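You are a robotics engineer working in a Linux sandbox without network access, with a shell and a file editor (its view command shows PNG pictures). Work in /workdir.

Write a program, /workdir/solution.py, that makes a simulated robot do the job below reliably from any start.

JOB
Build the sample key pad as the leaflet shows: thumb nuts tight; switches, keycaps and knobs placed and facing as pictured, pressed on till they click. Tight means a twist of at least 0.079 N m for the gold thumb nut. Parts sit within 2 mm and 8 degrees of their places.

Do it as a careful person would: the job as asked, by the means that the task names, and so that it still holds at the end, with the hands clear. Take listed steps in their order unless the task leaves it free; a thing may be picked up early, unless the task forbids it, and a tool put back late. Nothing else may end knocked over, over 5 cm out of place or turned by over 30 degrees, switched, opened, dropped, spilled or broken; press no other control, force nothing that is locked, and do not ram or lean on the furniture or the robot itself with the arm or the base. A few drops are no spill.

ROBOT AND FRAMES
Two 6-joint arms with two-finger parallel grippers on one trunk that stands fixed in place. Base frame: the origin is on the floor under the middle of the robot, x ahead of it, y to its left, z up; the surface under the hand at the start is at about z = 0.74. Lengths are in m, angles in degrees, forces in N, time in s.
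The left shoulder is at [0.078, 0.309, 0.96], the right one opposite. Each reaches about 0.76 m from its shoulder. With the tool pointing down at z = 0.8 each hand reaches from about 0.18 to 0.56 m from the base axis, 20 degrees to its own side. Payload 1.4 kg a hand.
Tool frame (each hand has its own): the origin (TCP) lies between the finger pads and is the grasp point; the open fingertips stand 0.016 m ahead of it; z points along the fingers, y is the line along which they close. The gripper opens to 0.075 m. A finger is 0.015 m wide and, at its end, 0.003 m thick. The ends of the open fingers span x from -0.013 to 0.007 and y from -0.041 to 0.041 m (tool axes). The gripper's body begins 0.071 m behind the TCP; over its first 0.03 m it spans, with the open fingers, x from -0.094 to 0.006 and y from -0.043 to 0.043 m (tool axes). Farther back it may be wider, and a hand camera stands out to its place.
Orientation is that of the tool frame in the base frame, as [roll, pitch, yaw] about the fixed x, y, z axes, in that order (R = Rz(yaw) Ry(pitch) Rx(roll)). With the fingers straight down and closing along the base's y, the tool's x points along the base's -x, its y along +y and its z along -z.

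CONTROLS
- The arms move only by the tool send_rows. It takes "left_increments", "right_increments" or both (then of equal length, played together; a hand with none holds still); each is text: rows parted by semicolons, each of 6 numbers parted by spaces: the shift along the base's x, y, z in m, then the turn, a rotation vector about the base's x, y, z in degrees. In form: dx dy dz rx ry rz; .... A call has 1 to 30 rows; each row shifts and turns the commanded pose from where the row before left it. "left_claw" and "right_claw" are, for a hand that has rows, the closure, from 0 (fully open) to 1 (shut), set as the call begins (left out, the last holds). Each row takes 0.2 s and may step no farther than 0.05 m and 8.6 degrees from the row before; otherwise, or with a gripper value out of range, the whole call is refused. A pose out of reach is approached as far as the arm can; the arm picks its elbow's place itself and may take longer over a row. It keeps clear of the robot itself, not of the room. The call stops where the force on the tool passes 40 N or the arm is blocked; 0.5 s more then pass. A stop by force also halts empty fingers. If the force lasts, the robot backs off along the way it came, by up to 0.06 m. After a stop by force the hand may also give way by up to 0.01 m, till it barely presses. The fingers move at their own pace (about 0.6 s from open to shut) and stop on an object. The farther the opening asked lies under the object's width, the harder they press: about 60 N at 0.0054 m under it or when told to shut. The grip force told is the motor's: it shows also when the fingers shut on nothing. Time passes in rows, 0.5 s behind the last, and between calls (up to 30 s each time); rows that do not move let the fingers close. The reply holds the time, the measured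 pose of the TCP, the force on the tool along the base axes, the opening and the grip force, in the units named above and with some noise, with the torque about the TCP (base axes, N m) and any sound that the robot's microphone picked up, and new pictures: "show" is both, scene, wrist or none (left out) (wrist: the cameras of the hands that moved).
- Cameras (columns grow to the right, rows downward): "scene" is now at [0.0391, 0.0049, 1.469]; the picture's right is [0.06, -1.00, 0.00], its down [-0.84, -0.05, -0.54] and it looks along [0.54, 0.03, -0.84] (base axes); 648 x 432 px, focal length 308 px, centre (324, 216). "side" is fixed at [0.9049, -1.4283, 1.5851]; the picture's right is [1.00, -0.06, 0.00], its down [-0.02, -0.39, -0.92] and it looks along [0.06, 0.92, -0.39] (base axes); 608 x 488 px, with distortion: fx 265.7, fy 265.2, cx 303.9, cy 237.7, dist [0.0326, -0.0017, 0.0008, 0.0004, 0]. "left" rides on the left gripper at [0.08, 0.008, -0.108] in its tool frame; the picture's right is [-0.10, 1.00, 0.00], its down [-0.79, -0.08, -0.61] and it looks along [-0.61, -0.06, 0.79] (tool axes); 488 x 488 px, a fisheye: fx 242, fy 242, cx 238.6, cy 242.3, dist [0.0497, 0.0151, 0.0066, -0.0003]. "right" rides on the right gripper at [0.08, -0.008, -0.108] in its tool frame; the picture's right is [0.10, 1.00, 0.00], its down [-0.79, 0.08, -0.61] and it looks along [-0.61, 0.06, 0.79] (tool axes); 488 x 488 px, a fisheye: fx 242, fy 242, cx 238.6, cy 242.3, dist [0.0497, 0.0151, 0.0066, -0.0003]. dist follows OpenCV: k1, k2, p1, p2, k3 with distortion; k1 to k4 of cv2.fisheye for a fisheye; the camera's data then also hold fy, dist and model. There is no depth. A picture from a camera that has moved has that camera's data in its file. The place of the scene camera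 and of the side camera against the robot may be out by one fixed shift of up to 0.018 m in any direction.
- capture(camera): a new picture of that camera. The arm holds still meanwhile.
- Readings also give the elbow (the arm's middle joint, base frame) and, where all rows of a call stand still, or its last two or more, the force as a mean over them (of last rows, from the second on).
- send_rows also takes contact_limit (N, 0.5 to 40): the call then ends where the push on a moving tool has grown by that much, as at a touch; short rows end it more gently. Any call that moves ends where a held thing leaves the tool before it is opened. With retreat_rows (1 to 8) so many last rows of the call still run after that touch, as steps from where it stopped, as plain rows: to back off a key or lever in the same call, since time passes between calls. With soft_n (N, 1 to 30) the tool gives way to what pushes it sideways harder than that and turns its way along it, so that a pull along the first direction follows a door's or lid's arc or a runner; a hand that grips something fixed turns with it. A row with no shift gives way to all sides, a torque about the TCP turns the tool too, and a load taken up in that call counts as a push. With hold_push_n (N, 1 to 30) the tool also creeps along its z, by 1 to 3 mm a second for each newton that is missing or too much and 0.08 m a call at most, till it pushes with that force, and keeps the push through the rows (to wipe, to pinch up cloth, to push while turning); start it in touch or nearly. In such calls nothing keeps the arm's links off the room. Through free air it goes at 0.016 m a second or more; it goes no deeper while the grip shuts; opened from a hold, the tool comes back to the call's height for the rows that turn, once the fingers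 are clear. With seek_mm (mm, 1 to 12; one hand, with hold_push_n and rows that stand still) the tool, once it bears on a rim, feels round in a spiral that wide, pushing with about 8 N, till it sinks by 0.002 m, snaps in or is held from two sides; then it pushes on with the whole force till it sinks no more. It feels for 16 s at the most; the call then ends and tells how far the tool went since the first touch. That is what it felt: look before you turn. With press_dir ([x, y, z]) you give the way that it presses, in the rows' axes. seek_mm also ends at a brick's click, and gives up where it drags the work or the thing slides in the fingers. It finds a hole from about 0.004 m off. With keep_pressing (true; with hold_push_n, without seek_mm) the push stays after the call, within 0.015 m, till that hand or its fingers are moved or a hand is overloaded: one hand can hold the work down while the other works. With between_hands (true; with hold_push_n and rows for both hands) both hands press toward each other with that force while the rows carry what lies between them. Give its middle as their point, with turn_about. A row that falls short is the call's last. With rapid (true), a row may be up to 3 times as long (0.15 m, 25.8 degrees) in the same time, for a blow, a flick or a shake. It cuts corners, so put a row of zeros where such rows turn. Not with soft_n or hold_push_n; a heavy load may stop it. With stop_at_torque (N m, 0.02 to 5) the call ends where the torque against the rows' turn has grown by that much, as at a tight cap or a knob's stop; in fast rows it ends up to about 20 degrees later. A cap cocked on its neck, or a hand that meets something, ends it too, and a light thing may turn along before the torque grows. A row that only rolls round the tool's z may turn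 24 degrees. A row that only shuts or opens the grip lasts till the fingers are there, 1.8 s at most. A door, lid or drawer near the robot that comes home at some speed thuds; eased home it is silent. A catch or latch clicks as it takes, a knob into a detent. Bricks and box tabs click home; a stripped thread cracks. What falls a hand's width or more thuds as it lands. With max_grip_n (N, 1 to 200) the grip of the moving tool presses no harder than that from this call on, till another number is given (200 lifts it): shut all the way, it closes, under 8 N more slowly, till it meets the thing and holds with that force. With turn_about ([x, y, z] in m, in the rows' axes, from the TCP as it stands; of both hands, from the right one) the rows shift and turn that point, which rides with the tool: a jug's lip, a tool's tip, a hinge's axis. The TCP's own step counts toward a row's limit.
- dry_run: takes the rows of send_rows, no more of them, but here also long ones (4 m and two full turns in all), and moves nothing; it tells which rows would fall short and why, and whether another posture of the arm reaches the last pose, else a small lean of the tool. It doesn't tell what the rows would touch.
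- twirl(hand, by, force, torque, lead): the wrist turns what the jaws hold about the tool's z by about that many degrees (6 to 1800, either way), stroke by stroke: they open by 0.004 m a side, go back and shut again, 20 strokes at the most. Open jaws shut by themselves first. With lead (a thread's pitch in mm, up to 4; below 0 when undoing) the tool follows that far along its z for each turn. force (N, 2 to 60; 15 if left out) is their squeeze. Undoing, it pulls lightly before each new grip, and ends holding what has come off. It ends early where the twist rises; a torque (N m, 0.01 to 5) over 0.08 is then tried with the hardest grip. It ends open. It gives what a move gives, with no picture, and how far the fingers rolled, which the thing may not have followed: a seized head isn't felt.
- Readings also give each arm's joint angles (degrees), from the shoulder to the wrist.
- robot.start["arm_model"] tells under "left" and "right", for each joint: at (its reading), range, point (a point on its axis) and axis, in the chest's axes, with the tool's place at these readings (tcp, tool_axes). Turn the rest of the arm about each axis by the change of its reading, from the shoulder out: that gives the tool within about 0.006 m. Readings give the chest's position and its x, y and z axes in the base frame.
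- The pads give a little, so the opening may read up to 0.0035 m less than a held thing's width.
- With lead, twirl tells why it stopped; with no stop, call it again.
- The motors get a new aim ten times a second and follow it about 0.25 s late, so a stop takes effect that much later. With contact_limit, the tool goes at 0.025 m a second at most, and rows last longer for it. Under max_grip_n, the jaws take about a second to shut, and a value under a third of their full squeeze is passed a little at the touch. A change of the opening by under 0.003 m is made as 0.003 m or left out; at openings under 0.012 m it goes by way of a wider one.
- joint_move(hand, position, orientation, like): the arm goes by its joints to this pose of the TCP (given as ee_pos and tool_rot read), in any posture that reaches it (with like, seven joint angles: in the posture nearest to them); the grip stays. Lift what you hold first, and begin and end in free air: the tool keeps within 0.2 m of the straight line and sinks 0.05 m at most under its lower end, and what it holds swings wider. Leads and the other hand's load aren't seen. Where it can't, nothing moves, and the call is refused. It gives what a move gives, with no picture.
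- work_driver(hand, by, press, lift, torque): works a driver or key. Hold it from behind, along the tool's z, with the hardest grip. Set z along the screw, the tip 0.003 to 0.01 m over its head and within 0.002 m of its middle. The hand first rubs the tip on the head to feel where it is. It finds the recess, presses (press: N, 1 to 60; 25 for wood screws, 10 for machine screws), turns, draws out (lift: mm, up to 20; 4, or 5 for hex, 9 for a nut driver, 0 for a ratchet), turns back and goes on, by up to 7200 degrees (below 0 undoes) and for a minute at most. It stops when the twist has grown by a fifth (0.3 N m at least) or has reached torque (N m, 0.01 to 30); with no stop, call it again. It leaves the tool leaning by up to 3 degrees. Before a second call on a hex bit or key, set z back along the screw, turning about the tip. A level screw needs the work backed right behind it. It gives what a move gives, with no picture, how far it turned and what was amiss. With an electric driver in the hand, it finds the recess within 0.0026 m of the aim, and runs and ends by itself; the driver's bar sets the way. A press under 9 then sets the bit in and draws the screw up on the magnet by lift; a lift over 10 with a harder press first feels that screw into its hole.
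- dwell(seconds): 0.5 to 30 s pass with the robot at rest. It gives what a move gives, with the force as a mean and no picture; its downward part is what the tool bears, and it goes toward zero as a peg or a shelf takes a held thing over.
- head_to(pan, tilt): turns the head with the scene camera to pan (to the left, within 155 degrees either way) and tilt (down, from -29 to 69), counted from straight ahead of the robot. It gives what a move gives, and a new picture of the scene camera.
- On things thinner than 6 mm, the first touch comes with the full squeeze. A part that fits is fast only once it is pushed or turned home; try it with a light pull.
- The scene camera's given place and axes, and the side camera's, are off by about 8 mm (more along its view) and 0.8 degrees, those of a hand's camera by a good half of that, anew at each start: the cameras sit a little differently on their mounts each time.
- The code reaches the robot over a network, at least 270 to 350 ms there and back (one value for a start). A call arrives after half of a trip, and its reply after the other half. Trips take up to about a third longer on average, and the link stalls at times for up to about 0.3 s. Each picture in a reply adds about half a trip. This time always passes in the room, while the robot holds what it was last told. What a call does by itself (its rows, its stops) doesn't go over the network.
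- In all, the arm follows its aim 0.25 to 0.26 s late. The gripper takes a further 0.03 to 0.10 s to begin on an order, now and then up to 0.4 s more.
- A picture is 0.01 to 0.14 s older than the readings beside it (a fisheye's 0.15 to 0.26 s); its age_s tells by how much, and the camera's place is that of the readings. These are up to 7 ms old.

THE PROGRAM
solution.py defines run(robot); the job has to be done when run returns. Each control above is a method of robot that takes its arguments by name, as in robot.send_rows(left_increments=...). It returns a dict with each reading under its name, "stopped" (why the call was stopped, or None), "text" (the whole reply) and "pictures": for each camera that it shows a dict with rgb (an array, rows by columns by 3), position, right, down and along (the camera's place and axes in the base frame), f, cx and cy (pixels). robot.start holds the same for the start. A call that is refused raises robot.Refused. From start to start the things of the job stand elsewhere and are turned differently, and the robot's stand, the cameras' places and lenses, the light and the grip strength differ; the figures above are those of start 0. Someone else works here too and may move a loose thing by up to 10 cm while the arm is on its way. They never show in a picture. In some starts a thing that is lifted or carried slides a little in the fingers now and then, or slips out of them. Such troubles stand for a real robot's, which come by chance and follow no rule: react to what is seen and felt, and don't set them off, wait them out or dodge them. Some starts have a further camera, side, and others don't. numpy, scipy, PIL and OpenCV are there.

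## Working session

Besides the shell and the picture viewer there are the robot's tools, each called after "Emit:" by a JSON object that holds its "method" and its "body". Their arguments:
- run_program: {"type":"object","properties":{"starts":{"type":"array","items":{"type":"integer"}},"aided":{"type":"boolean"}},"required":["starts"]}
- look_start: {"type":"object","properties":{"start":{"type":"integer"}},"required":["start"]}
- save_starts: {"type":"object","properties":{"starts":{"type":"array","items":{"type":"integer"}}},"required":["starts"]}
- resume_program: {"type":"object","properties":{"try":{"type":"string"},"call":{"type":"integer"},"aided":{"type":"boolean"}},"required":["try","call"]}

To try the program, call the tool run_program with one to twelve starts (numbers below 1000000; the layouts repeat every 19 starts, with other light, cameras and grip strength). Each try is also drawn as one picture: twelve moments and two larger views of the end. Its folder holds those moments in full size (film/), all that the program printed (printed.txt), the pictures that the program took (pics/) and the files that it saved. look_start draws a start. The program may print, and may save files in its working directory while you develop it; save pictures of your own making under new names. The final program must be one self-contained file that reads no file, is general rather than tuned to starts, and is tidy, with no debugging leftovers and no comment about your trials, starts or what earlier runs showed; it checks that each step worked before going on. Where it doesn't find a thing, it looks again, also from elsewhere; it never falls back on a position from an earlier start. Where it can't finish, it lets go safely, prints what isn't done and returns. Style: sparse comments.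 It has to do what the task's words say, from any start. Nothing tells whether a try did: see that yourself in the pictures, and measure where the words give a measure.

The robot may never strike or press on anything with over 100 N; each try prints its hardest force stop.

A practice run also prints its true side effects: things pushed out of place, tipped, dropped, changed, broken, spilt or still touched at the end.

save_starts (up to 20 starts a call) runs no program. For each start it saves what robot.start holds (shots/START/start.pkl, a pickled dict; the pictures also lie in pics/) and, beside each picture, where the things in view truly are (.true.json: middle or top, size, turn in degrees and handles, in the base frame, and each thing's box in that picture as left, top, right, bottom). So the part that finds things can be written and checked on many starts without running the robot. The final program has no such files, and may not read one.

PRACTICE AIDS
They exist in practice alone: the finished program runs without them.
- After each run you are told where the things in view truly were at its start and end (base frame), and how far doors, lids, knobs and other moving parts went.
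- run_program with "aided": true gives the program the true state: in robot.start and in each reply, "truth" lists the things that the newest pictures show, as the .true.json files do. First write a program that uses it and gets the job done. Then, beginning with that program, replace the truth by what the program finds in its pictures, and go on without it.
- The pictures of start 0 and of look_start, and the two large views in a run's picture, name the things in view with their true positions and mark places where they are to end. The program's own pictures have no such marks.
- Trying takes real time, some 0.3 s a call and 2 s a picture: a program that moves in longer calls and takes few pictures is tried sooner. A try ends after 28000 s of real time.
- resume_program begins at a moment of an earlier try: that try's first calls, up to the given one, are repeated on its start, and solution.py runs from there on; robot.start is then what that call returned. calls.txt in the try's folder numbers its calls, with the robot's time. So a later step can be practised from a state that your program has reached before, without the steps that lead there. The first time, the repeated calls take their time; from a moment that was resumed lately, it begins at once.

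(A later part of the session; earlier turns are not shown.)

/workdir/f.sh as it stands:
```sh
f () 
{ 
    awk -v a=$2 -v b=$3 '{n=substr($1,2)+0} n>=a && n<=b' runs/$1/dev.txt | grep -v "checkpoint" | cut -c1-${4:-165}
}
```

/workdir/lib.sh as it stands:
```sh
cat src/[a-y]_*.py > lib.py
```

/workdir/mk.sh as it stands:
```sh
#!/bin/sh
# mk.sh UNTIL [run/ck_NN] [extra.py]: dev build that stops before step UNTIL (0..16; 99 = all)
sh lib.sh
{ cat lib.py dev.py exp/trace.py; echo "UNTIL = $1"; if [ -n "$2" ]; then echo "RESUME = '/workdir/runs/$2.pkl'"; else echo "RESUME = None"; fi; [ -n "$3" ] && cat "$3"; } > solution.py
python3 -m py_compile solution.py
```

```bash
cd /workdir && . ./f.sh; f 050_start79 198 361 140 | grep -v "held q\|    pad\|    try" | head -70
```

```text
[198 0s] === STEP nut gold 85
[198 0s] plan gold nut tilt 0 right at [554. -42. 758.] swing -22 tilt 29 clash 0 via right at [ 476. -152.  758.] swing -19 tilt 29
[202 427s]   confirm gold nut True pics 2 q 0.87 moved [-4.4 -0.2  0.  -0.1  0.4  1.2]
[208 437s]   grip miss [ 0.4  1.  -0.8] q 0.71 floor -2.8 tip -1.2
[211 441s]   grip True w 13.0 off [-0.  -0.1  0.6  0.   0.1 -0. ]
[219 453s]   confirm gold nut True pics 2 q 0.90 moved [-0.9 -0.8 -0.2  0.1  0.1 -1.5]
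[219 453s]   put gold nut [-1.8 -1.2 -0.2  0.1  0.1 -1.7]
[219 453s] plan gold nut tilt 0 right at [ 480. -153.  757.] swing -20 tilt 0 clash 0 direct
[221 459s]   confirm gold nut True pics 1 q 0.85 moved [ 3.3  1.1  0.2  0.2 -0.   0.9]
[225 466s]   grip miss [ 0.4 -0.2 -0.7] q 0.73 floor -2.0 tip -0.4
[228 470s]   grip True w 13.0 off [-0.2  0.   0.4  0.  -0.  -0. ]
[231 479s]   sight  vis 19.8 layer [-0.2 -0.   0.2] part [-1.9  1.7 19.8  0.2 -0.1 -0.1]
[232 483s]   peck aim [-3.2 -3.2  0. ] landed [-4.2 -3.7 -0.1] over rim -1.9 Fz 6.5
[233 483s]   sight T vis 5.9 layer [0.5 0.1 0.1] part [-4.9 -4.1  7.4 -0.2  0.4 -0.2]
[234 487s]   peck aim [0.3 0.1 0. ] landed [ 0.1  2.6 -0.3] over rim -0.4 Fz 7.6
[235 487s]   sight T vis 7.3 layer [ 0.6 -0.  -0. ] part [-0.7  1.8  8.7  1.1  1.4 -0. ]
[236 491s]   peck aim [ 0.2 -1.   0. ] landed [-0.6 -0.5 -0. ] over rim -1.2 Fz 7.7
[237 491s]   sight T vis 3.7 layer [ 0.5 -0.1  0.1] part [-0.5 -0.   5.2 -0.3  0.6 -0.1]
[238 498s]   spin 0 -214 lag 0.2 Tz -0.01 w 13.0 at [ 2.9 -3.5  0.1]
[242 510s]   spin -6 -214 lag 0.3 Tz 0.07 w 13.4 at [-1.2  0.3 -1.2]
[244 518s]   spin -6 -214 lag 0.5 Tz 0.03 w 13.2 at [-1.1 -0.9 -1.1]
[246 526s]   spin -6 -214 lag 0.3 Tz 0.05 w 13.2 at [-1.3 -0.6 -1.3]
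[248 534s]   spin -6 -214 lag 0.1 Tz -0.02 w 13.2 at [-2.3  0.4 -1. ]
[250 542s]   spin -6 -214 lag 0.6 Tz -0.03 w 13.2 at [-1.1 -0.6 -0.7]
[252 550s]   spin -6 -214 lag 0.1 Tz 0.05 w 13.2 at [-1.6  0.3 -1.8]
[254 559s]   spin -6 -214 lag 0.5 Tz 0.06 w 13.4 at [-1.8  0.1 -0.9]
[256 567s]   spin -6 -214 lag 0.5 Tz 0.0 w 13.2 at [-1.3 -0.5 -1. ]
[258 575s]   spin -6 -214 lag 0.4 Tz 0.05 w 13.4 at [-1.7 -0.7 -1.7]
[260 583s]   spin -6 -214 lag 0.3 Tz -0.01 w 13.9 at [-2.4  1.1 -1.2]
[263 590s]   spin -6 -10 lag 1.3 Tz 0.1 w 13.0 at [-1.4 -1.  -0.7]
[264 591s]   spin -10 -14 lag 1.4 Tz 0.11 w 13.0 at [-1.3 -1.5 -0.8]
[265 592s]   spin -14 -18 lag 1.5 Tz 0.1 w 13.0 at [-1.  -1.8 -0.9]
[266 594s]   spin -18 -22 lag 1.4 Tz 0.14 w 13.0 at [-1.5 -2.  -0.9]
[267 596s]   spin -22 -26 lag 1.7 Tz 0.16 w 13.0 at [-1.3 -2.1 -0.9]
[270 600s] === STEP switch red -58.0
[270 600s] plan red switch tilt 0 right at [ 256. -141.  758.] swing -15 tilt 30 clash 0 via right at [ 360. -256.  757.] swing -8 tilt 29
[272 606s]   confirm red switch True pics 1 q 0.48 moved [-0.5 -0.9 -0.5  0.  -0.2 -0.5]
[286 630s] plan red switch tilt 0 right at [ 252. -151.  757.] swing -103 tilt 30 clash 0 via right at [ 352. -264.  757.] swing -97 tilt 29
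[288 636s]   confirm red switch True pics 1 q 0.49 moved [-1.  -0.3  0.1  0.  -0.1  1.7]
[290 639s]   grip miss [-0.6  0.9  0.7] q 0.47 floor 2.0 tip 2.0
[293 643s]   grip True w 14.6 off [ 0.7 -0.2 -0.6 -0.6 -1.1  0.6]
[300 654s]   confirm red switch True pics 1 q 0.47 moved [ 0.2 -1.2  0.   0.  -0.   1.1]
[300 654s]   put red switch [-0.8  0.   0.   0.  -0.   1.1]
[300 654s] plan red switch tilt 0 right at [ 353. -256.  762.] swing -7 tilt 0 clash 0 direct
[302 660s]   confirm red switch True pics 1 q 0.72 moved [ 0.6  0.4 -0.1 -0.  -0.1  0.1]
[306 667s]   grip miss [ 0.6 -1.   0.2] q 0.67 floor -0.9 tip 4.4
[309 671s]   grip True w 14.6 off [-0.9  0.1 -0.  -0.1  0.2 -0.3]
[311 676s]   sight  vis 18.9 layer [ 0.1 -0.1 -0.1] part [-1.4  1.1 18.9 -0.2  0.   0.6]
[312 680s]   peck aim [ 0. -4.  0.] landed [-1.3 -4.2 -0.2] over rim -0.4 Fz 6.0
[313 680s]   sight T vis 4.3 layer [-0.  -0.2 -0.2] part [-1.3 -4.1  4.  -0.2 -0.3  0.4]
[314 685s]   peck aim [0.4 0.  0. ] landed [ 0.6 -0.2 -0. ] over rim -3.4 Fz 4.9
[315 687s]   press 11 Fz 11.8 moved [-0.8  0.1 -1.8]
[316 689s]   press 18 Fz 19.3 moved [-0.8  0.1 -1.3]
[317 691s]   press 24 Fz 25.4 moved [-0.8  0.1 -1.2]
[318 693s]   press 5 Fz 8.5 moved [ 1.5 -0.2  3.5]
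[319 693s]   sight  vis 0.8 layer [-0.  -0.1 -0.1] part [ 0.2 -0.1  0.5 -0.5  0.4  0.1]
[322 699s]   PUSH
[326 706s]   press 18 Fz 20.1 moved [-1.4 -0.2 -2.6]
[327 708s]    >> send_rows heard: snap
[327 708s]   press 24 Fz 25.0 moved [-0.8  0.5 -2.2]
[329 712s] === STEP switch brown -38.95
[329 712s] plan brown switch tilt 0 left at [287. -62. 762.] swing -61 tilt 0 clash 0 direct
[333 726s]   confirm brown switch True pics 1 q 0.61 moved [-0.2 -1.9 -0.1 -0.4  0.  -0.2]
[337 734s]   grip miss [ 1.8 -1.1  1. ] q 0.64 floor 2.8 tip 7.3
[340 737s]   grip True w 14.6 off [-0.2  0.  -0.9  0.2 -0.1 -0.3]
[342 742s]   sight  vis 21.0 layer [ 0.   0.1 -0.4] part [-0.1 -1.9 21.   0.6 -0.4  2.2]
[343 746s]   peck aim [4. 0. 0.] landed [ 4.3 -0.5 -0.2] over rim 0.3 Fz 8.7
[344 746s]   sight T vis 4.9 layer [0.1 0.4 0. ] part [ 4.1 -0.9  4.  -0.2  0.1 -1. ]
[345 750s]   peck aim [-0.1  0.1  0. ] landed [-0.4  0.1 -0.1] over rim -3.0 Fz 5.7
[346 752s]   press 11 Fz 12.9 moved [-1.2 -0.9 -1.1]
```

```bash
cd /workdir && sh mk.sh 99 && cp -r src src_051
```

```text
(no output)
```

Emit:
{"method": "run_program", "body": {"starts": [102,118,120,121,122,123,124,125,127,128,130,141], "aided": true}}

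```text
start 102: the program ran to its end; ended at 1313 s after 605 calls; force stops 0; side effects: none; picture: runs/051_start102/film.png
truly, at the start (base frame, m): key pad base middle [0.524, 0.117, 0.755], turned -2.0 degrees; key pad board middle [0.339, 0.186, 0.75], turned 95.0 degrees; switch plate middle [0.524, 0.264, 0.758], turned -93.0 degrees; gold thumb nut middle [0.649, -0.028, 0.747], turned 103.0 degrees; plain silver knob middle [0.444, -0.034, 0.748], turned 36.0 degrees; gold thumb nut middle [0.581, -0.228, 0.747], turned -99.0 degrees; plain silver knob middle [0.532, -0.161, 0.748], turned 17.0 degrees; red key switch middle [0.275, 0.034, 0.748], turned -54.0 degrees; blue key switch middle [0.656, -0.254, 0.748], turned 60.0 degrees; yellow key switch middle [0.7, -0.274, 0.748], turned -60.0 degrees; white back keycap middle [0.402, 0.007, 0.745], turned 97.0 degrees; green play keycap middle [0.371, -0.136, 0.745], turned 79.0 degrees; orange pause keycap middle [0.564, 0.014, 0.745], turned 9.0 degrees; grey skip keycap middle [0.546, -0.257, 0.745], turned -66.0 degrees; corroded grey battery middle [0.56, -0.51, 0.766], turned -90.0 degrees
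truly, at the end (base frame, m): key pad base middle [0.323, -0.019, 0.755], turned -91.0 degrees; key pad board middle [0.323, -0.019, 0.766], turned -91.0 degrees; switch plate middle [0.323, -0.018, 0.76], turned -92.0 degrees; gold thumb nut middle [0.325, 0.066, 0.77], turned 152.0 degrees; plain silver knob middle [0.323, -0.047, 0.773], turned 42.0 degrees; gold thumb nut middle [0.322, -0.104, 0.77], turned -120.0 degrees; plain silver knob middle [0.322, -0.075, 0.773], turned 3.0 degrees; blue key switch middle [0.324, 0.002, 0.766], turned 178.0 degrees; yellow key switch middle [0.323, -0.017, 0.766], turned -1.0 degrees; white back keycap middle [0.325, 0.04, 0.775], turned -92.0 degrees; green play keycap middle [0.324, 0.021, 0.775], turned -92.0 degrees; orange pause keycap middle [0.324, 0.002, 0.775], turned -92.0 degrees; grey skip keycap middle [0.323, -0.017, 0.775], turned -91.0 degrees; battery cover middle [0.445, -0.715, 0.82], turned -90.0 degrees; corroded grey battery middle [0.56, -0.51, 0.766], turned -90.0 degrees; red thumb nut middle [0.445, -0.772, 0.842], turned -90.0 degrees
calls 605 pictures 209 sim 1312.8 MB 175 cpu 111 real 1867

start 118: the program ran to its end; ended at 1268 s after 554 calls; force stops 0; side effects: none; picture: runs/051_start118/film.png
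truly, at the start (base frame, m): key pad base middle [0.48, 0.135, 0.755], turned -90.0 degrees; key pad board middle [0.394, 0.345, 0.753], turned 26.0 degrees; switch plate middle [0.53, 0.36, 0.758], turned -90.0 degrees; gold thumb nut middle [0.601, -0.184, 0.747], turned 32.0 degrees; plain silver knob middle [0.6, 0.168, 0.748], turned -76.0 degrees; gold thumb nut middle [0.34, 0.165, 0.747], turned -59.0 degrees; plain silver knob middle [0.488, -0.144, 0.748], turned 105.0 degrees; red key switch middle [0.508, -0.014, 0.748], turned -140.0 degrees; brown key switch middle [0.394, 0.168, 0.748], turned -75.0 degrees; blue key switch middle [0.406, -0.008, 0.752], turned -12.0 degrees; yellow key switch middle [0.534, 0.23, 0.748], turned -142.0 degrees; white back keycap middle [0.34, 0.117, 0.745], turned 156.0 degrees; green play keycap middle [0.363, 0.043, 0.745], turned -159.0 degrees; orange pause keycap middle [0.616, -0.048, 0.745], turned -33.0 degrees; grey skip keycap middle [0.625, -0.147, 0.745], turned 170.0 degrees; corroded grey battery middle [0.56, -0.41, 0.766], turned -90.0 degrees
truly, at the end (base frame, m): key pad base middle [0.319, -0.014, 0.755], turned -91.0 degrees; key pad board middle [0.319, -0.014, 0.766], turned -90.0 degrees; switch plate middle [0.318, -0.013, 0.76], turned -91.0 degrees; gold thumb nut middle [0.318, -0.099, 0.77], turned 146.0 degrees; plain silver knob middle [0.319, -0.07, 0.773], turned 81.0 degrees; gold thumb nut middle [0.32, 0.071, 0.77], turned -11.0 degrees; plain silver knob middle [0.319, -0.042, 0.773], turned 121.0 degrees; red key switch middle [0.319, 0.045, 0.766], turned 89.0 degrees; blue key switch middle [0.319, 0.007, 0.766], turned -91.0 degrees; yellow key switch middle [0.318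, -0.012, 0.766], turned 90.0 degrees; white back keycap middle [0.319, 0.045, 0.775], turned -92.0 degrees; green play keycap middle [0.319, 0.026, 0.775], turned -90.0 degrees; orange pause keycap middle [0.319, 0.007, 0.775], turned -90.0 degrees; grey skip keycap middle [0.318, -0.012, 0.775], turned -90.0 degrees; battery cover middle [0.445, -0.615, 0.82], turned -90.0 degrees; small backup supply middle [0.445, -0.645, 0.791], turned -90.0 degrees
calls 554 pictures 192 sim 1268.2 MB 174 cpu 111 real 1769

start 120: the program ran to its end; ended at 1188 s after 540 calls; force stops 0; side effects: none; picture: runs/051_start120/film.png
truly, at the start (base frame, m): key pad base middle [0.341, 0.095, 0.755], turned -76.0 degrees; key pad board middle [0.365, 0.278, 0.753], turned -179.0 degrees; switch plate middle [0.518, 0.269, 0.758], turned -89.0 degrees; gold thumb nut middle [0.446, 0.113, 0.747], turned -104.0 degrees; plain silver knob middle [0.502, -0.121, 0.748], turned 87.0 degrees; plain silver knob middle [0.342, -0.146, 0.748], turned -100.0 degrees; red key switch middle [0.534, -0.164, 0.748], turned -14.0 degrees; brown key switch middle [0.533, 0.125, 0.748], turned -152.0 degrees; blue key switch middle [0.506, -0.026, 0.748], turned -50.0 degrees; yellow key switch middle [0.389, -0.026, 0.748], turned 92.0 degrees; white back keycap middle [0.562, 0.014, 0.745], turned -8.0 degrees; green play keycap middle [0.443, -0.056, 0.745], turned 171.0 degrees; orange pause keycap middle [0.56, -0.325, 0.745], turned -114.0 degrees; grey skip keycap middle [0.429, 0.071, 0.745], turned -54.0 degrees; leaflet middle [0.76, 0.139, 0.873], turned -88.0 degrees
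truly, at the end (base frame, m): key pad base middle [0.321, 0.0, 0.755], turned -91.0 degrees; key pad board middle [0.32, 0.0, 0.766], turned -91.0 degrees; switch plate middle [0.321, 0.0, 0.76], turned -91.0 degrees; gold thumb nut middle [0.323, 0.085, 0.77], turned -66.0 degrees; plain silver knob middle [0.319, -0.056, 0.773], turned 173.0 degrees; gold thumb nut middle [0.319, -0.085, 0.77], turned -125.0 degrees; plain silver knob middle [0.32, -0.028, 0.773], turned -26.0 degrees; red key switch middle [0.322, 0.058, 0.766], turned -1.0 degrees; blue key switch middle [0.321, 0.02, 0.766], turned -92.0 degrees; yellow key switch middle [0.321, 0.001, 0.766], turned -1.0 degrees; white back keycap middle [0.322, 0.058, 0.775], turned -91.0 degrees; green play keycap middle [0.322, 0.039, 0.775], turned -91.0 degrees; orange pause keycap middle [0.321, 0.02, 0.775], turned -91.0 degrees; grey skip keycap middle [0.321, 0.001, 0.775], turned -92.0 degrees; corroded grey battery middle [0.56, -0.51, 0.766], turned -90.0 degrees; battery cover middle [0.445, -0.715, 0.82], turned -90.0 degrees
calls 540 pictures 190 sim 1187.3 MB 172 cpu 93 real 1616

start 121: the program ran to its end; ended at 1310 s after 606 calls; force stops 0; side effects: none; picture: runs/051_start121/film.png
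truly, at the start (base frame, m): key pad base middle [0.524, 0.117, 0.755], turned -2.0 degrees; key pad board middle [0.339, 0.186, 0.75], turned 95.0 degrees; switch plate middle [0.524, 0.264, 0.758], turned -93.0 degrees; gold thumb nut middle [0.649, -0.028, 0.747], turned 103.0 degrees; plain silver knob middle [0.444, -0.034, 0.748], turned 36.0 degrees; gold thumb nut middle [0.581, -0.228, 0.747], turned -99.0 degrees; plain silver knob middle [0.532, -0.161, 0.748], turned 17.0 degrees; red key switch middle [0.275, 0.034, 0.748], turned -54.0 degrees; brown key switch middle [0.619, 0.056, 0.748], turned -172.0 degrees; blue key switch middle [0.656, -0.254, 0.748], turned 60.0 degrees; yellow key switch middle [0.7, -0.274, 0.748], turned -60.0 degrees; white back keycap middle [0.402, 0.007, 0.745], turned 97.0 degrees; green play keycap middle [0.371, -0.136, 0.745], turned 79.0 degrees; orange pause keycap middle [0.564, 0.014, 0.745], turned 9.0 degrees; grey skip keycap middle [0.546, -0.257, 0.745], turned -66.0 degrees; corroded grey battery middle [0.56, -0.51, 0.766], turned -90.0 degrees
truly, at the end (base frame, m): key pad base middle [0.323, -0.022, 0.755], turned -92.0 degrees; key pad board middle [0.323, -0.022, 0.766], turned -92.0 degrees; switch plate middle [0.323, -0.021, 0.76], turned -92.0 degrees; gold thumb nut middle [0.326, 0.063, 0.77], turned 128.0 degrees; plain silver knob middle [0.322, -0.05, 0.773], turned 40.0 degrees; gold thumb nut middle [0.32, -0.107, 0.77], turned 118.0 degrees; plain silver knob middle [0.321, -0.078, 0.773], turned -5.0 degrees; red key switch middle [0.325, 0.037, 0.766], turned 178.0 degrees; brown key switch middle [0.324, 0.018, 0.766], turned -2.0 degrees; blue key switch middle [0.323,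 -0.001, 0.766], turned 88.0 degrees; yellow key switch middle [0.323, -0.021, 0.766], turned -3.0 degrees; white back keycap middle [0.325, 0.037, 0.775], turned -92.0 degrees; green play keycap middle [0.324, 0.018, 0.775], turned -92.0 degrees; orange pause keycap middle [0.323, -0.001, 0.775], turned -92.0 degrees; grey skip keycap middle [0.323, -0.021, 0.775], turned -91.0 degrees; battery cover middle [0.445, -0.715, 0.82], turned -90.0 degrees
calls 606 pictures 217 sim 1309.3 MB 173 cpu 116 real 1815

start 122: the program ran to its end; ended at 2821 s after 1498 calls; force stops 0; side effects: none; picture: runs/051_start122/film.png
truly, at the start (base frame, m): key pad base middle [0.435, 0.22, 0.755], turned 152.0 degrees; key pad board middle [0.413, 0.471, 0.76], turned 90.0 degrees; switch plate middle [0.522, 0.456, 0.758], turned -106.0 degrees; gold thumb nut middle [0.314, 0.15, 0.747], turned -112.0 degrees; plain silver knob middle [0.59, 0.312, 0.748], turned 174.0 degrees; gold thumb nut middle [0.344, -0.066, 0.747], turned 173.0 degrees; plain silver knob middle [0.622, 0.094, 0.748], turned 5.0 degrees; red key switch middle [0.543, 0.12, 0.748], turned -37.0 degrees; brown key switch middle [0.428, 0.328, 0.748], turned 112.0 degrees; blue key switch middle [0.561, -0.135, 0.748], turned -147.0 degrees; yellow key switch middle [0.384, -0.055, 0.747], turned -89.0 degrees; white back keycap middle [0.475, -0.104, 0.745], turned -24.0 degrees; green play keycap middle [0.359, 0.056, 0.745], turned 114.0 degrees; orange pause keycap middle [0.484, 0.066, 0.745], turned -14.0 degrees; grey skip keycap middle [0.578, 0.253, 0.745], turned -161.0 degrees; battery cover middle [0.445, -0.515, 0.82], turned -90.0 degrees
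truly, at the end (base frame, m): key pad base middle [0.33, -0.003, 0.755], turned 88.0 degrees; key pad board middle [0.331, -0.004, 0.766], turned 88.0 degrees; switch plate middle [0.33, -0.004, 0.76], turned 88.0 degrees; gold thumb nut middle [0.333, 0.082, 0.77], turned -67.0 degrees; plain silver knob middle [0.59, 0.312, 0.748], turned 174.0 degrees; gold thumb nut middle [0.327, -0.088, 0.77], turned -18.0 degrees; plain silver knob middle [0.622, 0.094, 0.748], turned 5.0 degrees; red key switch middle [0.328, -0.062, 0.766], turned -2.0 degrees; brown key switch middle [0.329, -0.043, 0.766], turned -3.0 degrees; blue key switch middle [0.33, -0.024, 0.766], turned 177.0 degrees; yellow key switch middle [0.384, -0.055, 0.747], turned -89.0 degrees; white back keycap middle [0.475, -0.104, 0.745], turned -24.0 degrees; green play keycap middle [0.495, 0.007, 0.745], turned 60.0 degrees; orange pause keycap middle [0.484, 0.066, 0.745], turned -14.0 degrees; grey skip keycap middle [0.578, 0.253, 0.745], turned -161.0 degrees; battery cover middle [0.445, -0.515, 0.82], turned -90.0 degrees
Stopped: ('switch', 'yellow', -0.8499999999999943)
calls 1498 pictures 841 sim 2821.2 MB 198 cpu 327 real 3122

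start 123: the program ran to its end; ended at 684 s after 300 calls; force stops 0; side effects: wkey nut1 is still touched; wkey base does not stay where it was left; wkey nut0 does not stay where it was left; wkey plate does not stay where it was left; wkey board does not stay where it was left; picture: runs/051_start123/film.png
truly, at the start (base frame, m): key pad base middle [0.53, 0.085, 0.755], turned -90.0 degrees; key pad board middle [0.372, 0.176, 0.75], turned -179.0 degrees; switch plate middle [0.568, 0.312, 0.758], turned -89.0 degrees; gold thumb nut middle [0.447, 0.075, 0.747], turned 5.0 degrees; plain silver knob middle [0.428, 0.129, 0.748], turned 152.0 degrees; gold thumb nut middle [0.391, -0.043, 0.747], turned 144.0 degrees; plain silver knob middle [0.559, -0.075, 0.748], turned 78.0 degrees; red key switch middle [0.453, 0.034, 0.748], turned 174.0 degrees; brown key switch middle [0.386, 0.019, 0.748], turned -71.0 degrees; blue key switch middle [0.6, -0.045, 0.748], turned -117.0 degrees; yellow key switch middle [0.42, -0.083, 0.748], turned -109.0 degrees; white back keycap middle [0.603, -0.266, 0.745], turned -99.0 degrees; green play keycap middle [0.54, -0.169, 0.745], turned 146.0 degrees; orange pause keycap middle [0.593, 0.005, 0.745], turned -105.0 degrees; grey skip keycap middle [0.347, 0.094, 0.745], turned -108.0 degrees
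truly, at the end (base frame, m): key pad base middle [0.262, 0.405, 0.863], turned 19.0 degrees; key pad board middle [0.254, 0.402, 0.869], turned 19.0 degrees; switch plate middle [0.258, 0.403, 0.865], turned 19.0 degrees; gold thumb nut middle [0.204, 0.385, 0.802], turned 138.0 degrees; plain silver knob middle [0.313, 0.337, 0.748], turned 12.0 degrees; gold thumb nut middle [0.294, 0.416, 0.943], turned 175.0 degrees; plain silver knob middle [0.559, -0.075, 0.748], turned 78.0 degrees; red key switch middle [0.504, 0.187, 0.748], turned 178.0 degrees; brown key switch middle [0.442, 0.048, 0.748], turned -87.0 degrees; blue key switch middle [0.6, -0.045, 0.748], turned -117.0 degrees; yellow key switch middle [0.437, -0.084, 0.748], turned -132.0 degrees; white back keycap middle [0.603, -0.266, 0.745], turned -99.0 degrees; green play keycap middle [0.54, -0.169, 0.745], turned 146.0 degrees; orange pause keycap middle [0.593, 0.005, 0.745], turned -105.0 degrees; grey skip keycap middle [0.347, 0.099, 0.745], turned -99.0 degrees; battery cover middle [0.495, -0.665, 0.82], turned -90.0 degrees
Stopped: ('nut', 'gold', 85)
calls 300 pictures 112 sim 684.1 MB 180 cpu 88 real 1083

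start 124: the program ran to its end; ended at 1178 s after 534 calls; force stops 0; side effects: none; picture: runs/051_start124/film.png
truly, at the start (base frame, m): key pad base middle [0.562, 0.149, 0.755], turned 52.0 degrees; key pad board middle [0.389, 0.433, 0.753], turned 103.0 degrees; switch plate middle [0.501, 0.375, 0.754], turned -97.0 degrees; gold thumb nut middle [0.312, 0.065, 0.747], turned 51.0 degrees; plain silver knob middle [0.429, 0.125, 0.748], turned 80.0 degrees; gold thumb nut middle [0.443, 0.219, 0.747], turned 11.0 degrees; plain silver knob middle [0.501, -0.102, 0.748], turned 78.0 degrees; red key switch middle [0.625, -0.008, 0.748], turned -154.0 degrees; brown key switch middle [0.496, -0.171, 0.748], turned -72.0 degrees; blue key switch middle [0.59, -0.008, 0.748], turned -82.0 degrees; yellow key switch middle [0.429, 0.17, 0.748], turned 53.0 degrees; white back keycap middle [0.56, 0.028, 0.745], turned -98.0 degrees; green play keycap middle [0.308, -0.062, 0.745], turned -168.0 degrees; orange pause keycap middle [0.449, -0.217, 0.745], turned -64.0 degrees; grey skip keycap middle [0.517, -0.018, 0.745], turned 70.0 degrees
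truly, at the end (base frame, m): key pad base middle [0.357, -0.005, 0.755], turned 89.0 degrees; key pad board middle [0.358, -0.006, 0.766], turned 90.0 degrees; switch plate middle [0.358, -0.006, 0.76], turned 90.0 degrees; gold thumb nut middle [0.357, -0.09, 0.77], turned 25.0 degrees; plain silver knob middle [0.358, 0.022, 0.773], turned -18.0 degrees; gold thumb nut middle [0.358, 0.08, 0.77], turned 63.0 degrees; plain silver knob middle [0.358, 0.05, 0.773], turned -145.0 degrees; red key switch middle [0.358, -0.064, 0.766], turned 180.0 degrees; yellow key switch middle [0.358, -0.007, 0.766], turned -90.0 degrees; white back keycap middle [0.358, -0.064, 0.775], turned 90.0 degrees; green play keycap middle [0.358, -0.045, 0.775], turned 90.0 degrees; orange pause keycap middle [0.358, -0.026, 0.775], turned 89.0 degrees; grey skip keycap middle [0.358, -0.007, 0.775], turned 90.0 degrees; battery cover middle [0.445, -0.615, 0.82], turned -90.0 degrees; red thumb nut middle [0.445, -0.672, 0.842], turned -90.0 degrees; corroded grey battery middle [0.56, -0.41, 0.766], turned -90.0 degrees
calls 534 pictures 179 sim 1177.4 MB 170 cpu 84 real 1578

start 125: the program ran to its end; ended at 1447 s after 672 calls; force stops 1, the hardest at 40 N; side effects: none; picture: runs/051_start125/film.png
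truly, at the start (base frame, m): key pad base middle [0.306, 0.174, 0.755], turned -176.0 degrees; key pad board middle [0.396, 0.355, 0.76], turned -112.0 degrees; switch plate middle [0.537, 0.369, 0.758], turned -91.0 degrees; gold thumb nut middle [0.302, -0.089, 0.747], turned 66.0 degrees; plain silver knob middle [0.513, -0.019, 0.748], turned -9.0 degrees; gold thumb nut middle [0.295, -0.135, 0.747], turned -83.0 degrees; plain silver knob middle [0.345, -0.211, 0.748], turned 91.0 degrees; red key switch middle [0.6, 0.066, 0.748], turned -107.0 degrees; brown key switch middle [0.358, -0.049, 0.748], turned 164.0 degrees; blue key switch middle [0.602, 0.182, 0.748], turned 6.0 degrees; yellow key switch middle [0.46, 0.168, 0.748], turned -172.0 degrees; white back keycap middle [0.548, -0.191, 0.745], turned 156.0 degrees; green play keycap middle [0.489, 0.094, 0.745], turned 152.0 degrees; orange pause keycap middle [0.567, -0.1, 0.745], turned 5.0 degrees; grey skip keycap middle [0.418, 0.083, 0.745], turned -176.0 degrees
truly, at the end (base frame, m): key pad base middle [0.337, 0.012, 0.755], turned 95.0 degrees; key pad board middle [0.338, 0.011, 0.766], turned 94.0 degrees; switch plate middle [0.338, 0.011, 0.76], turned 95.0 degrees; gold thumb nut middle [0.344, -0.073, 0.77], turned -152.0 degrees; plain silver knob middle [0.335, 0.039, 0.773], turned -66.0 degrees; gold thumb nut middle [0.33, 0.096, 0.77], turned -76.0 degrees; plain silver knob middle [0.333, 0.067, 0.773], turned 96.0 degrees; red key switch middle [0.343, -0.047, 0.766], turned -176.0 degrees; yellow key switch middle [0.338, 0.01, 0.766], turned -176.0 degrees; white back keycap middle [0.343, -0.047, 0.775], turned 94.0 degrees; green play keycap middle [0.341,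 -0.028, 0.775], turned 94.0 degrees; orange pause keycap middle [0.339, -0.009, 0.775], turned 94.0 degrees; grey skip keycap middle [0.338, 0.01, 0.775], turned 93.0 degrees; battery cover middle [0.445, -0.615, 0.82], turned -90.0 degrees; red thumb nut middle [0.445, -0.672, 0.842], turned -90.0 degrees; small backup supply middle [0.445, -0.645, 0.791], turned -90.0 degrees
calls 672 pictures 238 sim 1447.2 MB 177 cpu 119 real 1976

start 127: the program ran to its end; ended at 1191 s after 539 calls; force stops 0; side effects: none; picture: runs/051_start127/film.png
truly, at the start (base frame, m): key pad base middle [0.397, 0.143, 0.755], turned -177.0 degrees; key pad board middle [0.407, 0.389, 0.753], turned -139.0 degrees; switch plate middle [0.53, 0.31, 0.758], turned -90.0 degrees; gold thumb nut middle [0.486, -0.049, 0.747], turned 120.0 degrees; plain silver knob middle [0.461, -0.258, 0.748], turned 8.0 degrees; gold thumb nut middle [0.534, 0.095, 0.747], turned -128.0 degrees; plain silver knob middle [0.604, 0.001, 0.748], turned -37.0 degrees; red key switch middle [0.625, 0.096, 0.748], turned 57.0 degrees; brown key switch middle [0.478, 0.074, 0.748], turned 77.0 degrees; blue key switch middle [0.394, -0.272, 0.748], turned -165.0 degrees; yellow key switch middle [0.506, -0.151, 0.748], turned -128.0 degrees; white back keycap middle [0.56, -0.233, 0.745], turned -123.0 degrees; green play keycap middle [0.495, -0.099, 0.745], turned -50.0 degrees; orange pause keycap middle [0.559, -0.094, 0.745], turned 8.0 degrees; grey skip keycap middle [0.627, -0.151, 0.745], turned -61.0 degrees; corroded grey battery middle [0.56, -0.46, 0.766], turned -90.0 degrees
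truly, at the end (base frame, m): key pad base middle [0.306, 0.011, 0.755], turned 91.0 degrees; key pad board middle [0.306, 0.011, 0.766], turned 91.0 degrees; switch plate middle [0.307, 0.011, 0.76], turned 91.0 degrees; gold thumb nut middle [0.308, -0.074, 0.77], turned 125.0 degrees; plain silver knob middle [0.305, 0.067, 0.773], turned 100.0 degrees; gold thumb nut middle [0.305, 0.096, 0.77], turned -177.0 degrees; plain silver knob middle [0.306, 0.039, 0.773], turned -12.0 degrees; red key switch middle [0.307, -0.047, 0.766], turned -90.0 degrees; brown key switch middle [0.307, -0.028, 0.766], turned 90.0 degrees; yellow key switch middle [0.307, 0.01, 0.766], turned 0.0 degrees; white back keycap middle [0.307, -0.047, 0.775], turned 90.0 degrees; green play keycap middle [0.307, -0.028, 0.775], turned 90.0 degrees; orange pause keycap middle [0.307, -0.009, 0.775], turned 90.0 degrees; grey skip keycap middle [0.307, 0.01, 0.775], turned 89.0 degrees; battery cover middle [0.445, -0.665, 0.82], turned -90.0 degrees; corroded grey battery middle [0.56, -0.46, 0.766], turned -90.0 degrees
calls 539 pictures 180 sim 1190.8 MB 172 cpu 109 real 1683

start 128: the program ran to its end; ended at 1229 s after 558 calls; force stops 0; side effects: none; picture: runs/051_start128/film.png
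truly, at the start (base frame, m): key pad base middle [0.593, 0.207, 0.755], turned 99.0 degrees; key pad board middle [0.336, 0.285, 0.75], turned 92.0 degrees; switch plate middle [0.49, 0.439, 0.746], turned -89.0 degrees; gold thumb nut middle [0.531, 0.178, 0.747], turned 84.0 degrees; plain silver knob middle [0.573, -0.057, 0.748], turned -16.0 degrees; gold thumb nut middle [0.515, -0.076, 0.747], turned -107.0 degrees; plain silver knob middle [0.495, 0.276, 0.748], turned 179.0 degrees; red key switch middle [0.585, 0.058, 0.748], turned -159.0 degrees; brown key switch middle [0.379, -0.014, 0.748], turned -79.0 degrees; blue key switch middle [0.306, 0.161, 0.748], turned 7.0 degrees; yellow key switch middle [0.424, 0.295, 0.748], turned -22.0 degrees; white back keycap middle [0.429, 0.203, 0.745], turned -143.0 degrees; green play keycap middle [0.3, -0.001, 0.745], turned 118.0 degrees; orange pause keycap middle [0.504, 0.312, 0.745], turned 86.0 degrees; grey skip keycap middle [0.5, 0.075, 0.745], turned -160.0 degrees; battery cover middle [0.445, -0.515, 0.82], turned -90.0 degrees
truly, at the end (base frame, m): key pad base middle [0.322, 0.001, 0.755], turned -92.0 degrees; key pad board middle [0.322, 0.001, 0.766], turned -92.0 degrees; switch plate middle [0.322, 0.002, 0.76], turned -92.0 degrees; gold thumb nut middle [0.325, 0.086, 0.77], turned 72.0 degrees; plain silver knob middle [0.321, -0.027, 0.773], turned 143.0 degrees; gold thumb nut middle [0.32, -0.084, 0.77], turned -110.0 degrees; plain silver knob middle [0.32, -0.055, 0.773], turned 78.0 degrees; yellow key switch middle [0.322, 0.003, 0.766], turned 179.0 degrees; white back keycap middle [0.324, 0.06, 0.775], turned -92.0 degrees; green play keycap middle [0.324, 0.041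, 0.775], turned -92.0 degrees; orange pause keycap middle [0.323, 0.022, 0.775], turned -93.0 degrees; grey skip keycap middle [0.322, 0.003, 0.775], turned -91.0 degrees; battery cover middle [0.445, -0.515, 0.82], turned -90.0 degrees; red thumb nut middle [0.445, -0.572, 0.842], turned -90.0 degrees; small backup supply middle [0.445, -0.545, 0.791], turned -90.0 degrees; corroded grey battery middle [0.56, -0.31, 0.766], turned -90.0 degrees
calls 558 pictures 192 sim 1229.0 MB 170 cpu 92 real 1665

start 130: the program ran to its end; ended at 1177 s after 545 calls; force stops 0; side effects: none; picture: runs/051_start130/film.png
truly, at the start (base frame, m): key pad base middle [0.318, 0.028, 0.755], turned -74.0 degrees; key pad board middle [0.381, 0.377, 0.76], turned 36.0 degrees; switch plate middle [0.53, 0.36, 0.758], turned -90.0 degrees; gold thumb nut middle [0.539, 0.147, 0.747], turned 29.0 degrees; plain silver knob middle [0.439, 0.085, 0.748], turned -115.0 degrees; gold thumb nut middle [0.466, 0.163, 0.747], turned -123.0 degrees; plain silver knob middle [0.533, 0.188, 0.748], turned 27.0 degrees; red key switch middle [0.48, 0.037, 0.748], turned 175.0 degrees; brown key switch middle [0.561, -0.092, 0.748], turned -39.0 degrees; blue key switch middle [0.506, -0.167, 0.748], turned -148.0 degrees; yellow key switch middle [0.334, 0.231, 0.748], turned -109.0 degrees; white back keycap middle [0.71, -0.06, 0.745], turned 137.0 degrees; green play keycap middle [0.582, -0.004, 0.745], turned -47.0 degrees; orange pause keycap middle [0.606, 0.169, 0.745], turned 100.0 degrees; grey skip keycap middle [0.436, -0.211, 0.745], turned -133.0 degrees; corroded grey battery middle [0.56, -0.41, 0.766], turned -90.0 degrees
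truly, at the end (base frame, m): key pad base middle [0.325, 0.003, 0.755], turned -90.0 degrees; key pad board middle [0.325, 0.003, 0.766], turned -90.0 degrees; switch plate middle [0.325, 0.004, 0.76], turned -90.0 degrees; gold thumb nut middle [0.325, -0.082, 0.77], turned -8.0 degrees; plain silver knob middle [0.325, -0.025, 0.773], turned 169.0 degrees; gold thumb nut middle [0.325, 0.088, 0.77], turned -80.0 degrees; plain silver knob middle [0.325, -0.053, 0.773], turned -108.0 degrees; red key switch middle [0.326, 0.062, 0.766], turned 179.0 degrees; brown key switch middle [0.325, 0.042, 0.766], turned -90.0 degrees; blue key switch middle [0.325, 0.023, 0.766], turned -90.0 degrees; yellow key switch middle [0.325, 0.004, 0.766], turned 90.0 degrees; white back keycap middle [0.326, 0.062, 0.775], turned -91.0 degrees; green play keycap middle [0.325, 0.042, 0.775], turned -91.0 degrees; orange pause keycap middle [0.325, 0.023, 0.775], turned -91.0 degrees; grey skip keycap middle [0.325, 0.004, 0.775], turned -90.0 degrees; battery cover middle [0.445, -0.615, 0.82], turned -90.0 degrees
calls 545 pictures 186 sim 1177.1 MB 172 cpu 103 real 1689

start 141: the program ran to its end; ended at 2835 s after 1506 calls; force stops 0; side effects: none; picture: runs/051_start141/film.png
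truly, at the start (base frame, m): key pad base middle [0.435, 0.22, 0.755], turned 152.0 degrees; key pad board middle [0.413, 0.471, 0.76], turned 90.0 degrees; switch plate middle [0.522, 0.456, 0.758], turned -106.0 degrees; gold thumb nut middle [0.314, 0.15, 0.747], turned -112.0 degrees; plain silver knob middle [0.59, 0.312, 0.748], turned 174.0 degrees; gold thumb nut middle [0.344, -0.066, 0.747], turned 173.0 degrees; plain silver knob middle [0.622, 0.094, 0.748], turned 5.0 degrees; red key switch middle [0.543, 0.12, 0.748], turned -37.0 degrees; brown key switch middle [0.428, 0.328, 0.748], turned 112.0 degrees; blue key switch middle [0.561, -0.135, 0.748], turned -147.0 degrees; yellow key switch middle [0.384, -0.055, 0.747], turned -89.0 degrees; white back keycap middle [0.475, -0.104, 0.745], turned -24.0 degrees; green play keycap middle [0.359, 0.056, 0.745], turned 114.0 degrees; orange pause keycap middle [0.484, 0.066, 0.745], turned -14.0 degrees; grey skip keycap middle [0.578, 0.253, 0.745], turned -161.0 degrees; corroded grey battery middle [0.56, -0.31, 0.766], turned -90.0 degrees
truly, at the end (base frame, m): key pad base middle [0.331, 0.0, 0.755], turned 89.0 degrees; key pad board middle [0.331, 0.001, 0.766], turned 88.0 degrees; switch plate middle [0.33, 0.001, 0.76], turned 89.0 degrees; gold thumb nut middle [0.329, -0.085, 0.77], turned -97.0 degrees; plain silver knob middle [0.59, 0.312, 0.748], turned 174.0 degrees; gold thumb nut middle [0.333, 0.085, 0.77], turned -165.0 degrees; plain silver knob middle [0.622, 0.094, 0.748], turned 5.0 degrees; red key switch middle [0.329, -0.057, 0.766], turned -2.0 degrees; brown key switch middle [0.329, -0.038, 0.766], turned -1.0 degrees; blue key switch middle [0.33, -0.019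, 0.766], turned 179.0 degrees; yellow key switch middle [0.384, -0.055, 0.747], turned -89.0 degrees; white back keycap middle [0.475, -0.104, 0.745], turned -24.0 degrees; green play keycap middle [0.495, 0.001, 0.745], turned 60.0 degrees; orange pause keycap middle [0.484, 0.066, 0.745], turned -14.0 degrees; grey skip keycap middle [0.578, 0.253, 0.745], turned -161.0 degrees; battery cover middle [0.445, -0.515, 0.82], turned -90.0 degrees
Stopped: ('switch', 'yellow', -0.8499999999999943)
calls 1506 pictures 854 sim 2835.3 MB 201 cpu 377 real 3260
```

```bash
cd /workdir; python3 sm.py 051 7 | cut -c1-220
```

```text
start 102 (L7) 1313s OK grips 23 | 3p 2p 3p/-1.5,-1.7(14) 3p/1.5,2.1(20) 2p/24N 3p/18N 3p/24N 2p/5N 2p/24N 3p/24N 2p/24N 2p/24N 2p/18N 3p/24N
start 118 (L4) 1268s OK grips 20 | 2p 2p 2p/-1.6,-1.7(14) 3p/1.5,2.0(15) 3p/18N 3p/18N 4p/18N 2p/24N 2p/18N 2p/24N 2p/24N 2p/24N 2p/18N 5p/18N
      [364 843s] confirm yellow switch False pics 4 q 0.00 moved [0. 0. 0. 0. 0. 0.] 
      [364 843s] SEARCH yellow switch 
start 120 (L6) 1187s OK grips 19 | 1p 4p 3p/-1.4,-1.9(17) 3p/-1.7,-1.6(20) 2p/18N 2p/24N 2p/18N 3p/18N 2p/18N 2p/18N 2p/18N 2p/18N 2p/11N 2p/24N
      [422 939s] confirm green cap False pics 4 q 0.04 moved [0. 0. 0. 0. 0. 0.] 
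      [422 939s] SEARCH green cap 
start 121 (L7) 1309s OK grips 23 | 1p 1p 4p/-1.7,-1.6(16) 4p/1.7,1.4(19) 2p/24N 2p/18N 2p/18N 2p/18N 2p/18N 2p/24N 2p/24N 2p/18N 2p/18N 2p/18N
start 122 (L8) 2821s BAD 10 [('plain silver knob', array([ 324., -249.,   -7.]), 86.0, 0), ('plain silver knob', array([ 107., -288.,   -7.]), -83.0, 0), ('white back keycap', array([ -96., -148.,  -10.]), -112.0, 0), ('
      [347 811s] SEARCH yellow switch 
      [378 868s] confirm yellow switch False pics 4 q 0.54 moved [0. 0. 0. 0. 0. 0.] 
      [378 868s] SEARCH yellow switch 
      [431 977s] confirm yellow switch False pics 4 q 0.46 moved [0. 0. 0. 0. 0. 0.] 
      [431 977s] SEARCH yellow switch 
      [536 1156s] STUCK cannot find the yellow switch 
      [536 1156s] SEARCH yellow switch 
start 123 (L9) 684s no final grips 7 | 1p 2p 5p/-1.4,-1.7(13) 7p/-1.0(1)
      [154 331s] STUCK the left arm cannot reach there 
      [258 594s] STUCK the left wrist cannot turn there 
      [263 605s] STUCK something is in the way of the gold nut x7
      [293 668s] STOPPED ('nut', 'gold', 85) 
      [298 678s] STUCK something is in the way of the gold nut 
start 124 (L10) 1177s OK grips 19 | 2p 1p 2p/1.6,1.7(15) 2p/-1.4,-1.7(13) 2p/29N 2p 2p/11N 2p/18N 2p/18N 4p/18N 3p/11N 2p/24N 2p/11N 3p/24N
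start 125 (L11) 1447s OK grips 26 | 1p 1p 2p/-1.6,-1.5(16) 2p/-1.3,-1.9(21) 2p/18N 2p/24N 2p/18N 2p/24N 2p/18N 2p/24N 2p/18N 2p/18N 2p/18N 2p/18N
      [146 307s] >> send_rows stopped in row 12 (left hand): the held thing left the tool; the commanded pose is now 
      [147 308s] STUCK the left arm was stopped on its way 
      [147 308s] SEARCH plate 
      [347 785s] STUCK the left arm cannot reach there 
      [427 950s] >> send_rows stopped in row 13 (right hand): the held thing left the tool; the commanded pose is no 
      [428 951s] STUCK the right arm was stopped on its way 
      [428 951s] SEARCH white cap 
start 127 (L13) 1191s OK grips 20 | 1p 2p 3p/1.2,1.6(21) 5p/-1.6,-1.6(18) 2p/18N 3p/24N 2p/24N 2p/18N 2p/18N 2p/11N 2p/24N 2p/24N 2p/18N 2p/24N
start 128 (L14) 1229s OK grips 20 | 1p 1p 6p/-1.6,-1.7(20) 2p/1.2,1.9(19) 3p/24N 2p/18N 5p/5N 2p/18N 2p/18N 2p/24N 2p/11N 2p/18N 2p/18N 2p/24N
start 130 (L16) 1177s OK grips 19 | 3p 2p 4p/-1.4,-1.9(17) 3p/-1.6,-1.4(21) 2p/24N 2p/18N 2p/11N 2p/24N 2p/18N 5p/24N 2p/18N 2p/11N 3p/18N 2p/18N
start 141 (L8) 2835s BAD 10 [('plain silver knob', array([ 316., -254.,   -7.]), 85.0, 0), ('plain silver knob', array([  99., -289.,   -7.]), -84.0, 0), ('white back keycap', array([-101., -146.,  -10.]), -113.0, 0), ('
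      [334 756s] SEARCH yellow switch 
      [375 846s] confirm yellow switch False pics 4 q 0.43 moved [0. 0. 0. 0. 0. 0.] 
      [375 846s] SEARCH yellow switch 
      [420 937s] confirm yellow switch False pics 4 q 0.58 moved [0. 0. 0. 0. 0. 0.] 
      [420 937s] SEARCH yellow switch 
      [525 1111s] STUCK cannot find the yellow switch 
      [525 1111s] SEARCH yellow switch 
```

```bash
cd /workdir && . ./f.sh; f 051_start123 140 262 150 | grep -v "held q\|    pad\|    try" | awk '!/spin -[0-9]* -2[0-9][0-9]/' | head -90
```

```text
[142 303s]   sits board True q 0.75 [-0.  -0.1  0.1 -0.3 -0.  -0. ] [([0.341, -0.028, 0.766], -90.0, 0)] [([0.341, -0.029, 0.755], -90.0, 0)]
[142 303s] === STEP plate None 0
[142 303s] plan plate tilt 1 left at [543. 318. 771.] swing -89 tilt 14 clash 24 direct
[144 311s]   confirm plate True pics 1 q 0.80 moved [-2.   1.  -1.5 -0.2 -0.   0.1]
[148 318s]   grip miss [ 0.9 -1.1  0.9] q 0.70 floor 11.0 tip 10.5
[151 322s]   grip True w 45.4 off [-0.9 -0.  -1.  -0.1  0.   0.1]
[154 331s]   STUCK the left arm cannot reach there
[163 351s]   confirm plate True pics 1 q 0.79 moved [ 0.5 -0.2 -0.9  0.6  0.4  0.1]
[163 351s]   put plate [-0.4  1.3 -0.9  0.6  0.4  0.1]
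[163 351s] === STEP plate None 0
[163 351s] plan plate tilt 0 left at [503.  66. 756.] swing 102 tilt 0 clash 5 direct
[165 355s]   confirm plate True pics 1 q 0.84 moved [-1.1  0.6 -1.4  0.3 -0.1 -0.2]
[167 358s]   grip miss [ 2.2 -0.2 -1.1] q 0.82 floor -3.2 tip -1.7
[170 362s]   grip True w 45.4 off [-0.3  0.   0.8  0.2 -0.2  0.1]
[175 375s]   sight  vis 23.3 layer [0. 0. 0.] part [ 2.2 43.  23.3 -1.1  0.2 -0.1]
[177 381s]   peck aim [0. 0. 0.] landed [-2.2 -2.1 -0.2] over rim -1.0 Fz 4.3
[178 384s]   peck aim [1.  1.  0.1] landed [ 0.8  0.1 -0.1] over rim -6.6 Fz -1.5
[184 391s]   sits plate True q 0.76 [-0.1  0.1  0.4 -0.4  0.1  0. ] [([0.341, -0.028, 0.76], -90.0, 0)] [([0.341, -0.029, 0.755], -90.0, 0)]
[184 391s] === STEP nut gold -85
[184 391s] plan gold nut tilt 0 left at [428.  84. 757.] swing 31 tilt 0 clash 0 direct
[186 398s]   confirm gold nut True pics 1 q 0.82 moved [ 0.8  0.6  0.3 -0.   0.   0.1]
[188 401s]   grip miss [-0.  -0.2  0.8] q 0.69 floor -0.5 tip -0.5
[191 405s]   grip True w 12.7 off [ 0.2  0.3 -0.5 -0.  -0.   0. ]
[193 410s]   sight  vis 18.2 layer [-0.3  0.1 -0. ] part [ 0.7  2.6 18.2  0.5  0.2 -0.1]
[194 414s]   peck aim [ 2.2 -3.9  0. ] landed [ 2.4 -2.6 -0.2] over rim -1.3 Fz 5.5
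[195 414s]   sight T vis 7.9 layer [-0.3  0.4  0. ] part [ 1.8 -3.8  7.4  0.2  0.3 -0.3]
[196 418s]   peck aim [-0.1 -0.4  0. ] landed [-1.   2.3 -0.3] over rim 0.1 Fz 8.4
[197 418s]   sight T vis 8.2 layer [-0.1  0.3  0. ] part [-2.2  3.2  7.7  0.2  0.7 -0.4]
[198 422s]   peck aim [ 0.4 -1.4  0. ] landed [-0.  -1.6 -0.2] over rim -0.1 Fz 7.7
[199 422s]   sight T vis 8.0 layer [-0.2  0.3 -0.1] part [ 0.6 -1.9  7.5  0.2  1.  -0.1]
[200 426s]   peck aim [ 0.4 -0.5  0. ] landed [-0.6  1.5 -0.1] over rim 0.3 Fz 9.1
[201 426s]   sight T vis 8.0 layer [-0.2  0.3 -0.1] part [-0.8  1.3  7.5  0.2  0.9 -0.2]
[202 430s]   peck aim [ 0.8 -1.4  0. ] landed [ 0.1 -0.4 -0. ] over rim -2.6 Fz 6.1
[203 436s]   spin 0 -207 lag -0.1 Tz 0.05 w 12.7 at [-3.6 -3.1  1.6]
[207 446s]   spin 0 -207 lag -0.5 Tz -0.01 w 13.3 at [1.2 1.8 0.2]
[209 454s]   spin 0 -207 lag -0.4 Tz -0.01 w 13.5 at [-0.3  1.7 -0.7]
[211 462s]   spin 0 -207 lag -0.3 Tz 0.03 w 13.5 at [-0.7  1.8 -1.2]
[213 470s]   spin 0 -207 lag -0.6 Tz 0.05 w 13.7 at [-0.9  1.6 -1.1]
[215 478s]   spin 0 -207 lag -0.5 Tz 0.03 w 13.3 at [-0.5  2.  -0.4]
[217 486s]   spin 0 -207 lag -0.2 Tz 0.0 w 13.7 at [ 0.4  2.3 -0.9]
[219 494s]   spin 0 -207 lag -0.2 Tz 0.02 w 13.7 at [1.  2.4 0.1]
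[221 502s]   spin 0 -207 lag -0.2 Tz 0.0 w 13.5 at [ 0.6  3.3 -1. ]
[223 510s]   spin 0 -207 lag -0.4 Tz 0.02 w 13.3 at [ 0.1  2.7 -1.5]
[225 518s]   spin 0 -207 lag -0.5 Tz 0.08 w 13.3 at [-0.1  1.8 -0.5]
[228 524s]   spin 0 -4 lag -1.4 Tz 0.09 w 12.7 at [-1.4  0.5 -1.6]
[229 525s]   spin -4 -8 lag -1.7 Tz 0.14 w 12.7 at [-2.  -0.1 -1.5]
[232 530s] === STEP nut gold 85
[232 530s] plan gold nut tilt 0 left at [375. -36. 757.] swing 29 tilt 0 clash 0 direct
[234 534s]   confirm gold nut True pics 1 q 0.77 moved [ 2.8 -2.5 -0.1  0.  -0.1  0.4]
[236 538s]   grip miss [ 1.6 -1.9  0.7] q 0.61 floor 0.8 tip 0.8
[239 542s]   grip True w 12.7 off [-2.   0.1 -0.6  0.  -0.4  0. ]
[241 547s]   sight  vis 15.5 layer [-0.2 -1.   0.1] part [-0.3  2.1 15.5  0.2  0.7 -0.4]
[242 551s]   peck aim [ 3.2 -3.2  0. ] landed [ 1.1 -3.1 -0.1] over rim -0.8 Fz 5.5
[243 551s]   sight T vis 7.6 layer [ 0.2 -0.4  0.1] part [ 0.7 -3.8  7.4 -0.4  0.7 -0.1]
[244 555s]   peck aim [ 0.6 -0.1  0. ] landed [ 1.5  2.8 -0. ] over rim 0.1 Fz 3.7
[245 555s]   sight T vis 9.3 layer [-0.5 -0.9  0.1] part [-0.3  2.8  9.1  0.   0.4 -0.2]
[246 559s]   peck aim [-0.2 -1.1  0. ] landed [-0.7 -0.6 -0. ] over rim -0.7 Fz 4.4
[247 559s]   sight T vis 6.6 layer [-0.5 -0.8  0. ] part [-0.6 -0.3  6.4 -0.1  0.3 -0.1]
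[248 563s]   peck aim [ 0.6 -0.7  0. ] landed [-0.9 -0.3  0. ] over rim -0.8 Fz 6.6
[249 563s]   sight T vis 6.4 layer [-0.5 -0.8  0.1] part [-0.4 -0.   6.2 -0.1  0.6  0.1]
[250 567s]   peck aim [ 1.6 -0.5  0. ] landed [ 1.7 -1.8 -0.1] over rim 1.0 Fz 6.0
[251 567s]   sight T vis 7.5 layer [ 0.1 -0.3  0. ] part [ 1.5 -1.9  7.3 -0.1  0.2 -0.1]
[252 571s]   peck aim [1.1 0.6 0. ] landed [ 0.3 -0.  -0.1] over rim -2.6 Fz 2.6
[253 577s]   spin 0 -207 lag -1.0 Tz 0.0 w 12.6 at [-3.8  4.5 -3.6]
[258 594s]   peck aim [1.2 0.8 0. ] landed [ 0.6 -5.1  1. ] over rim -2.0 Fz 2.0
[258 594s]   STUCK the left wrist cannot turn there
```

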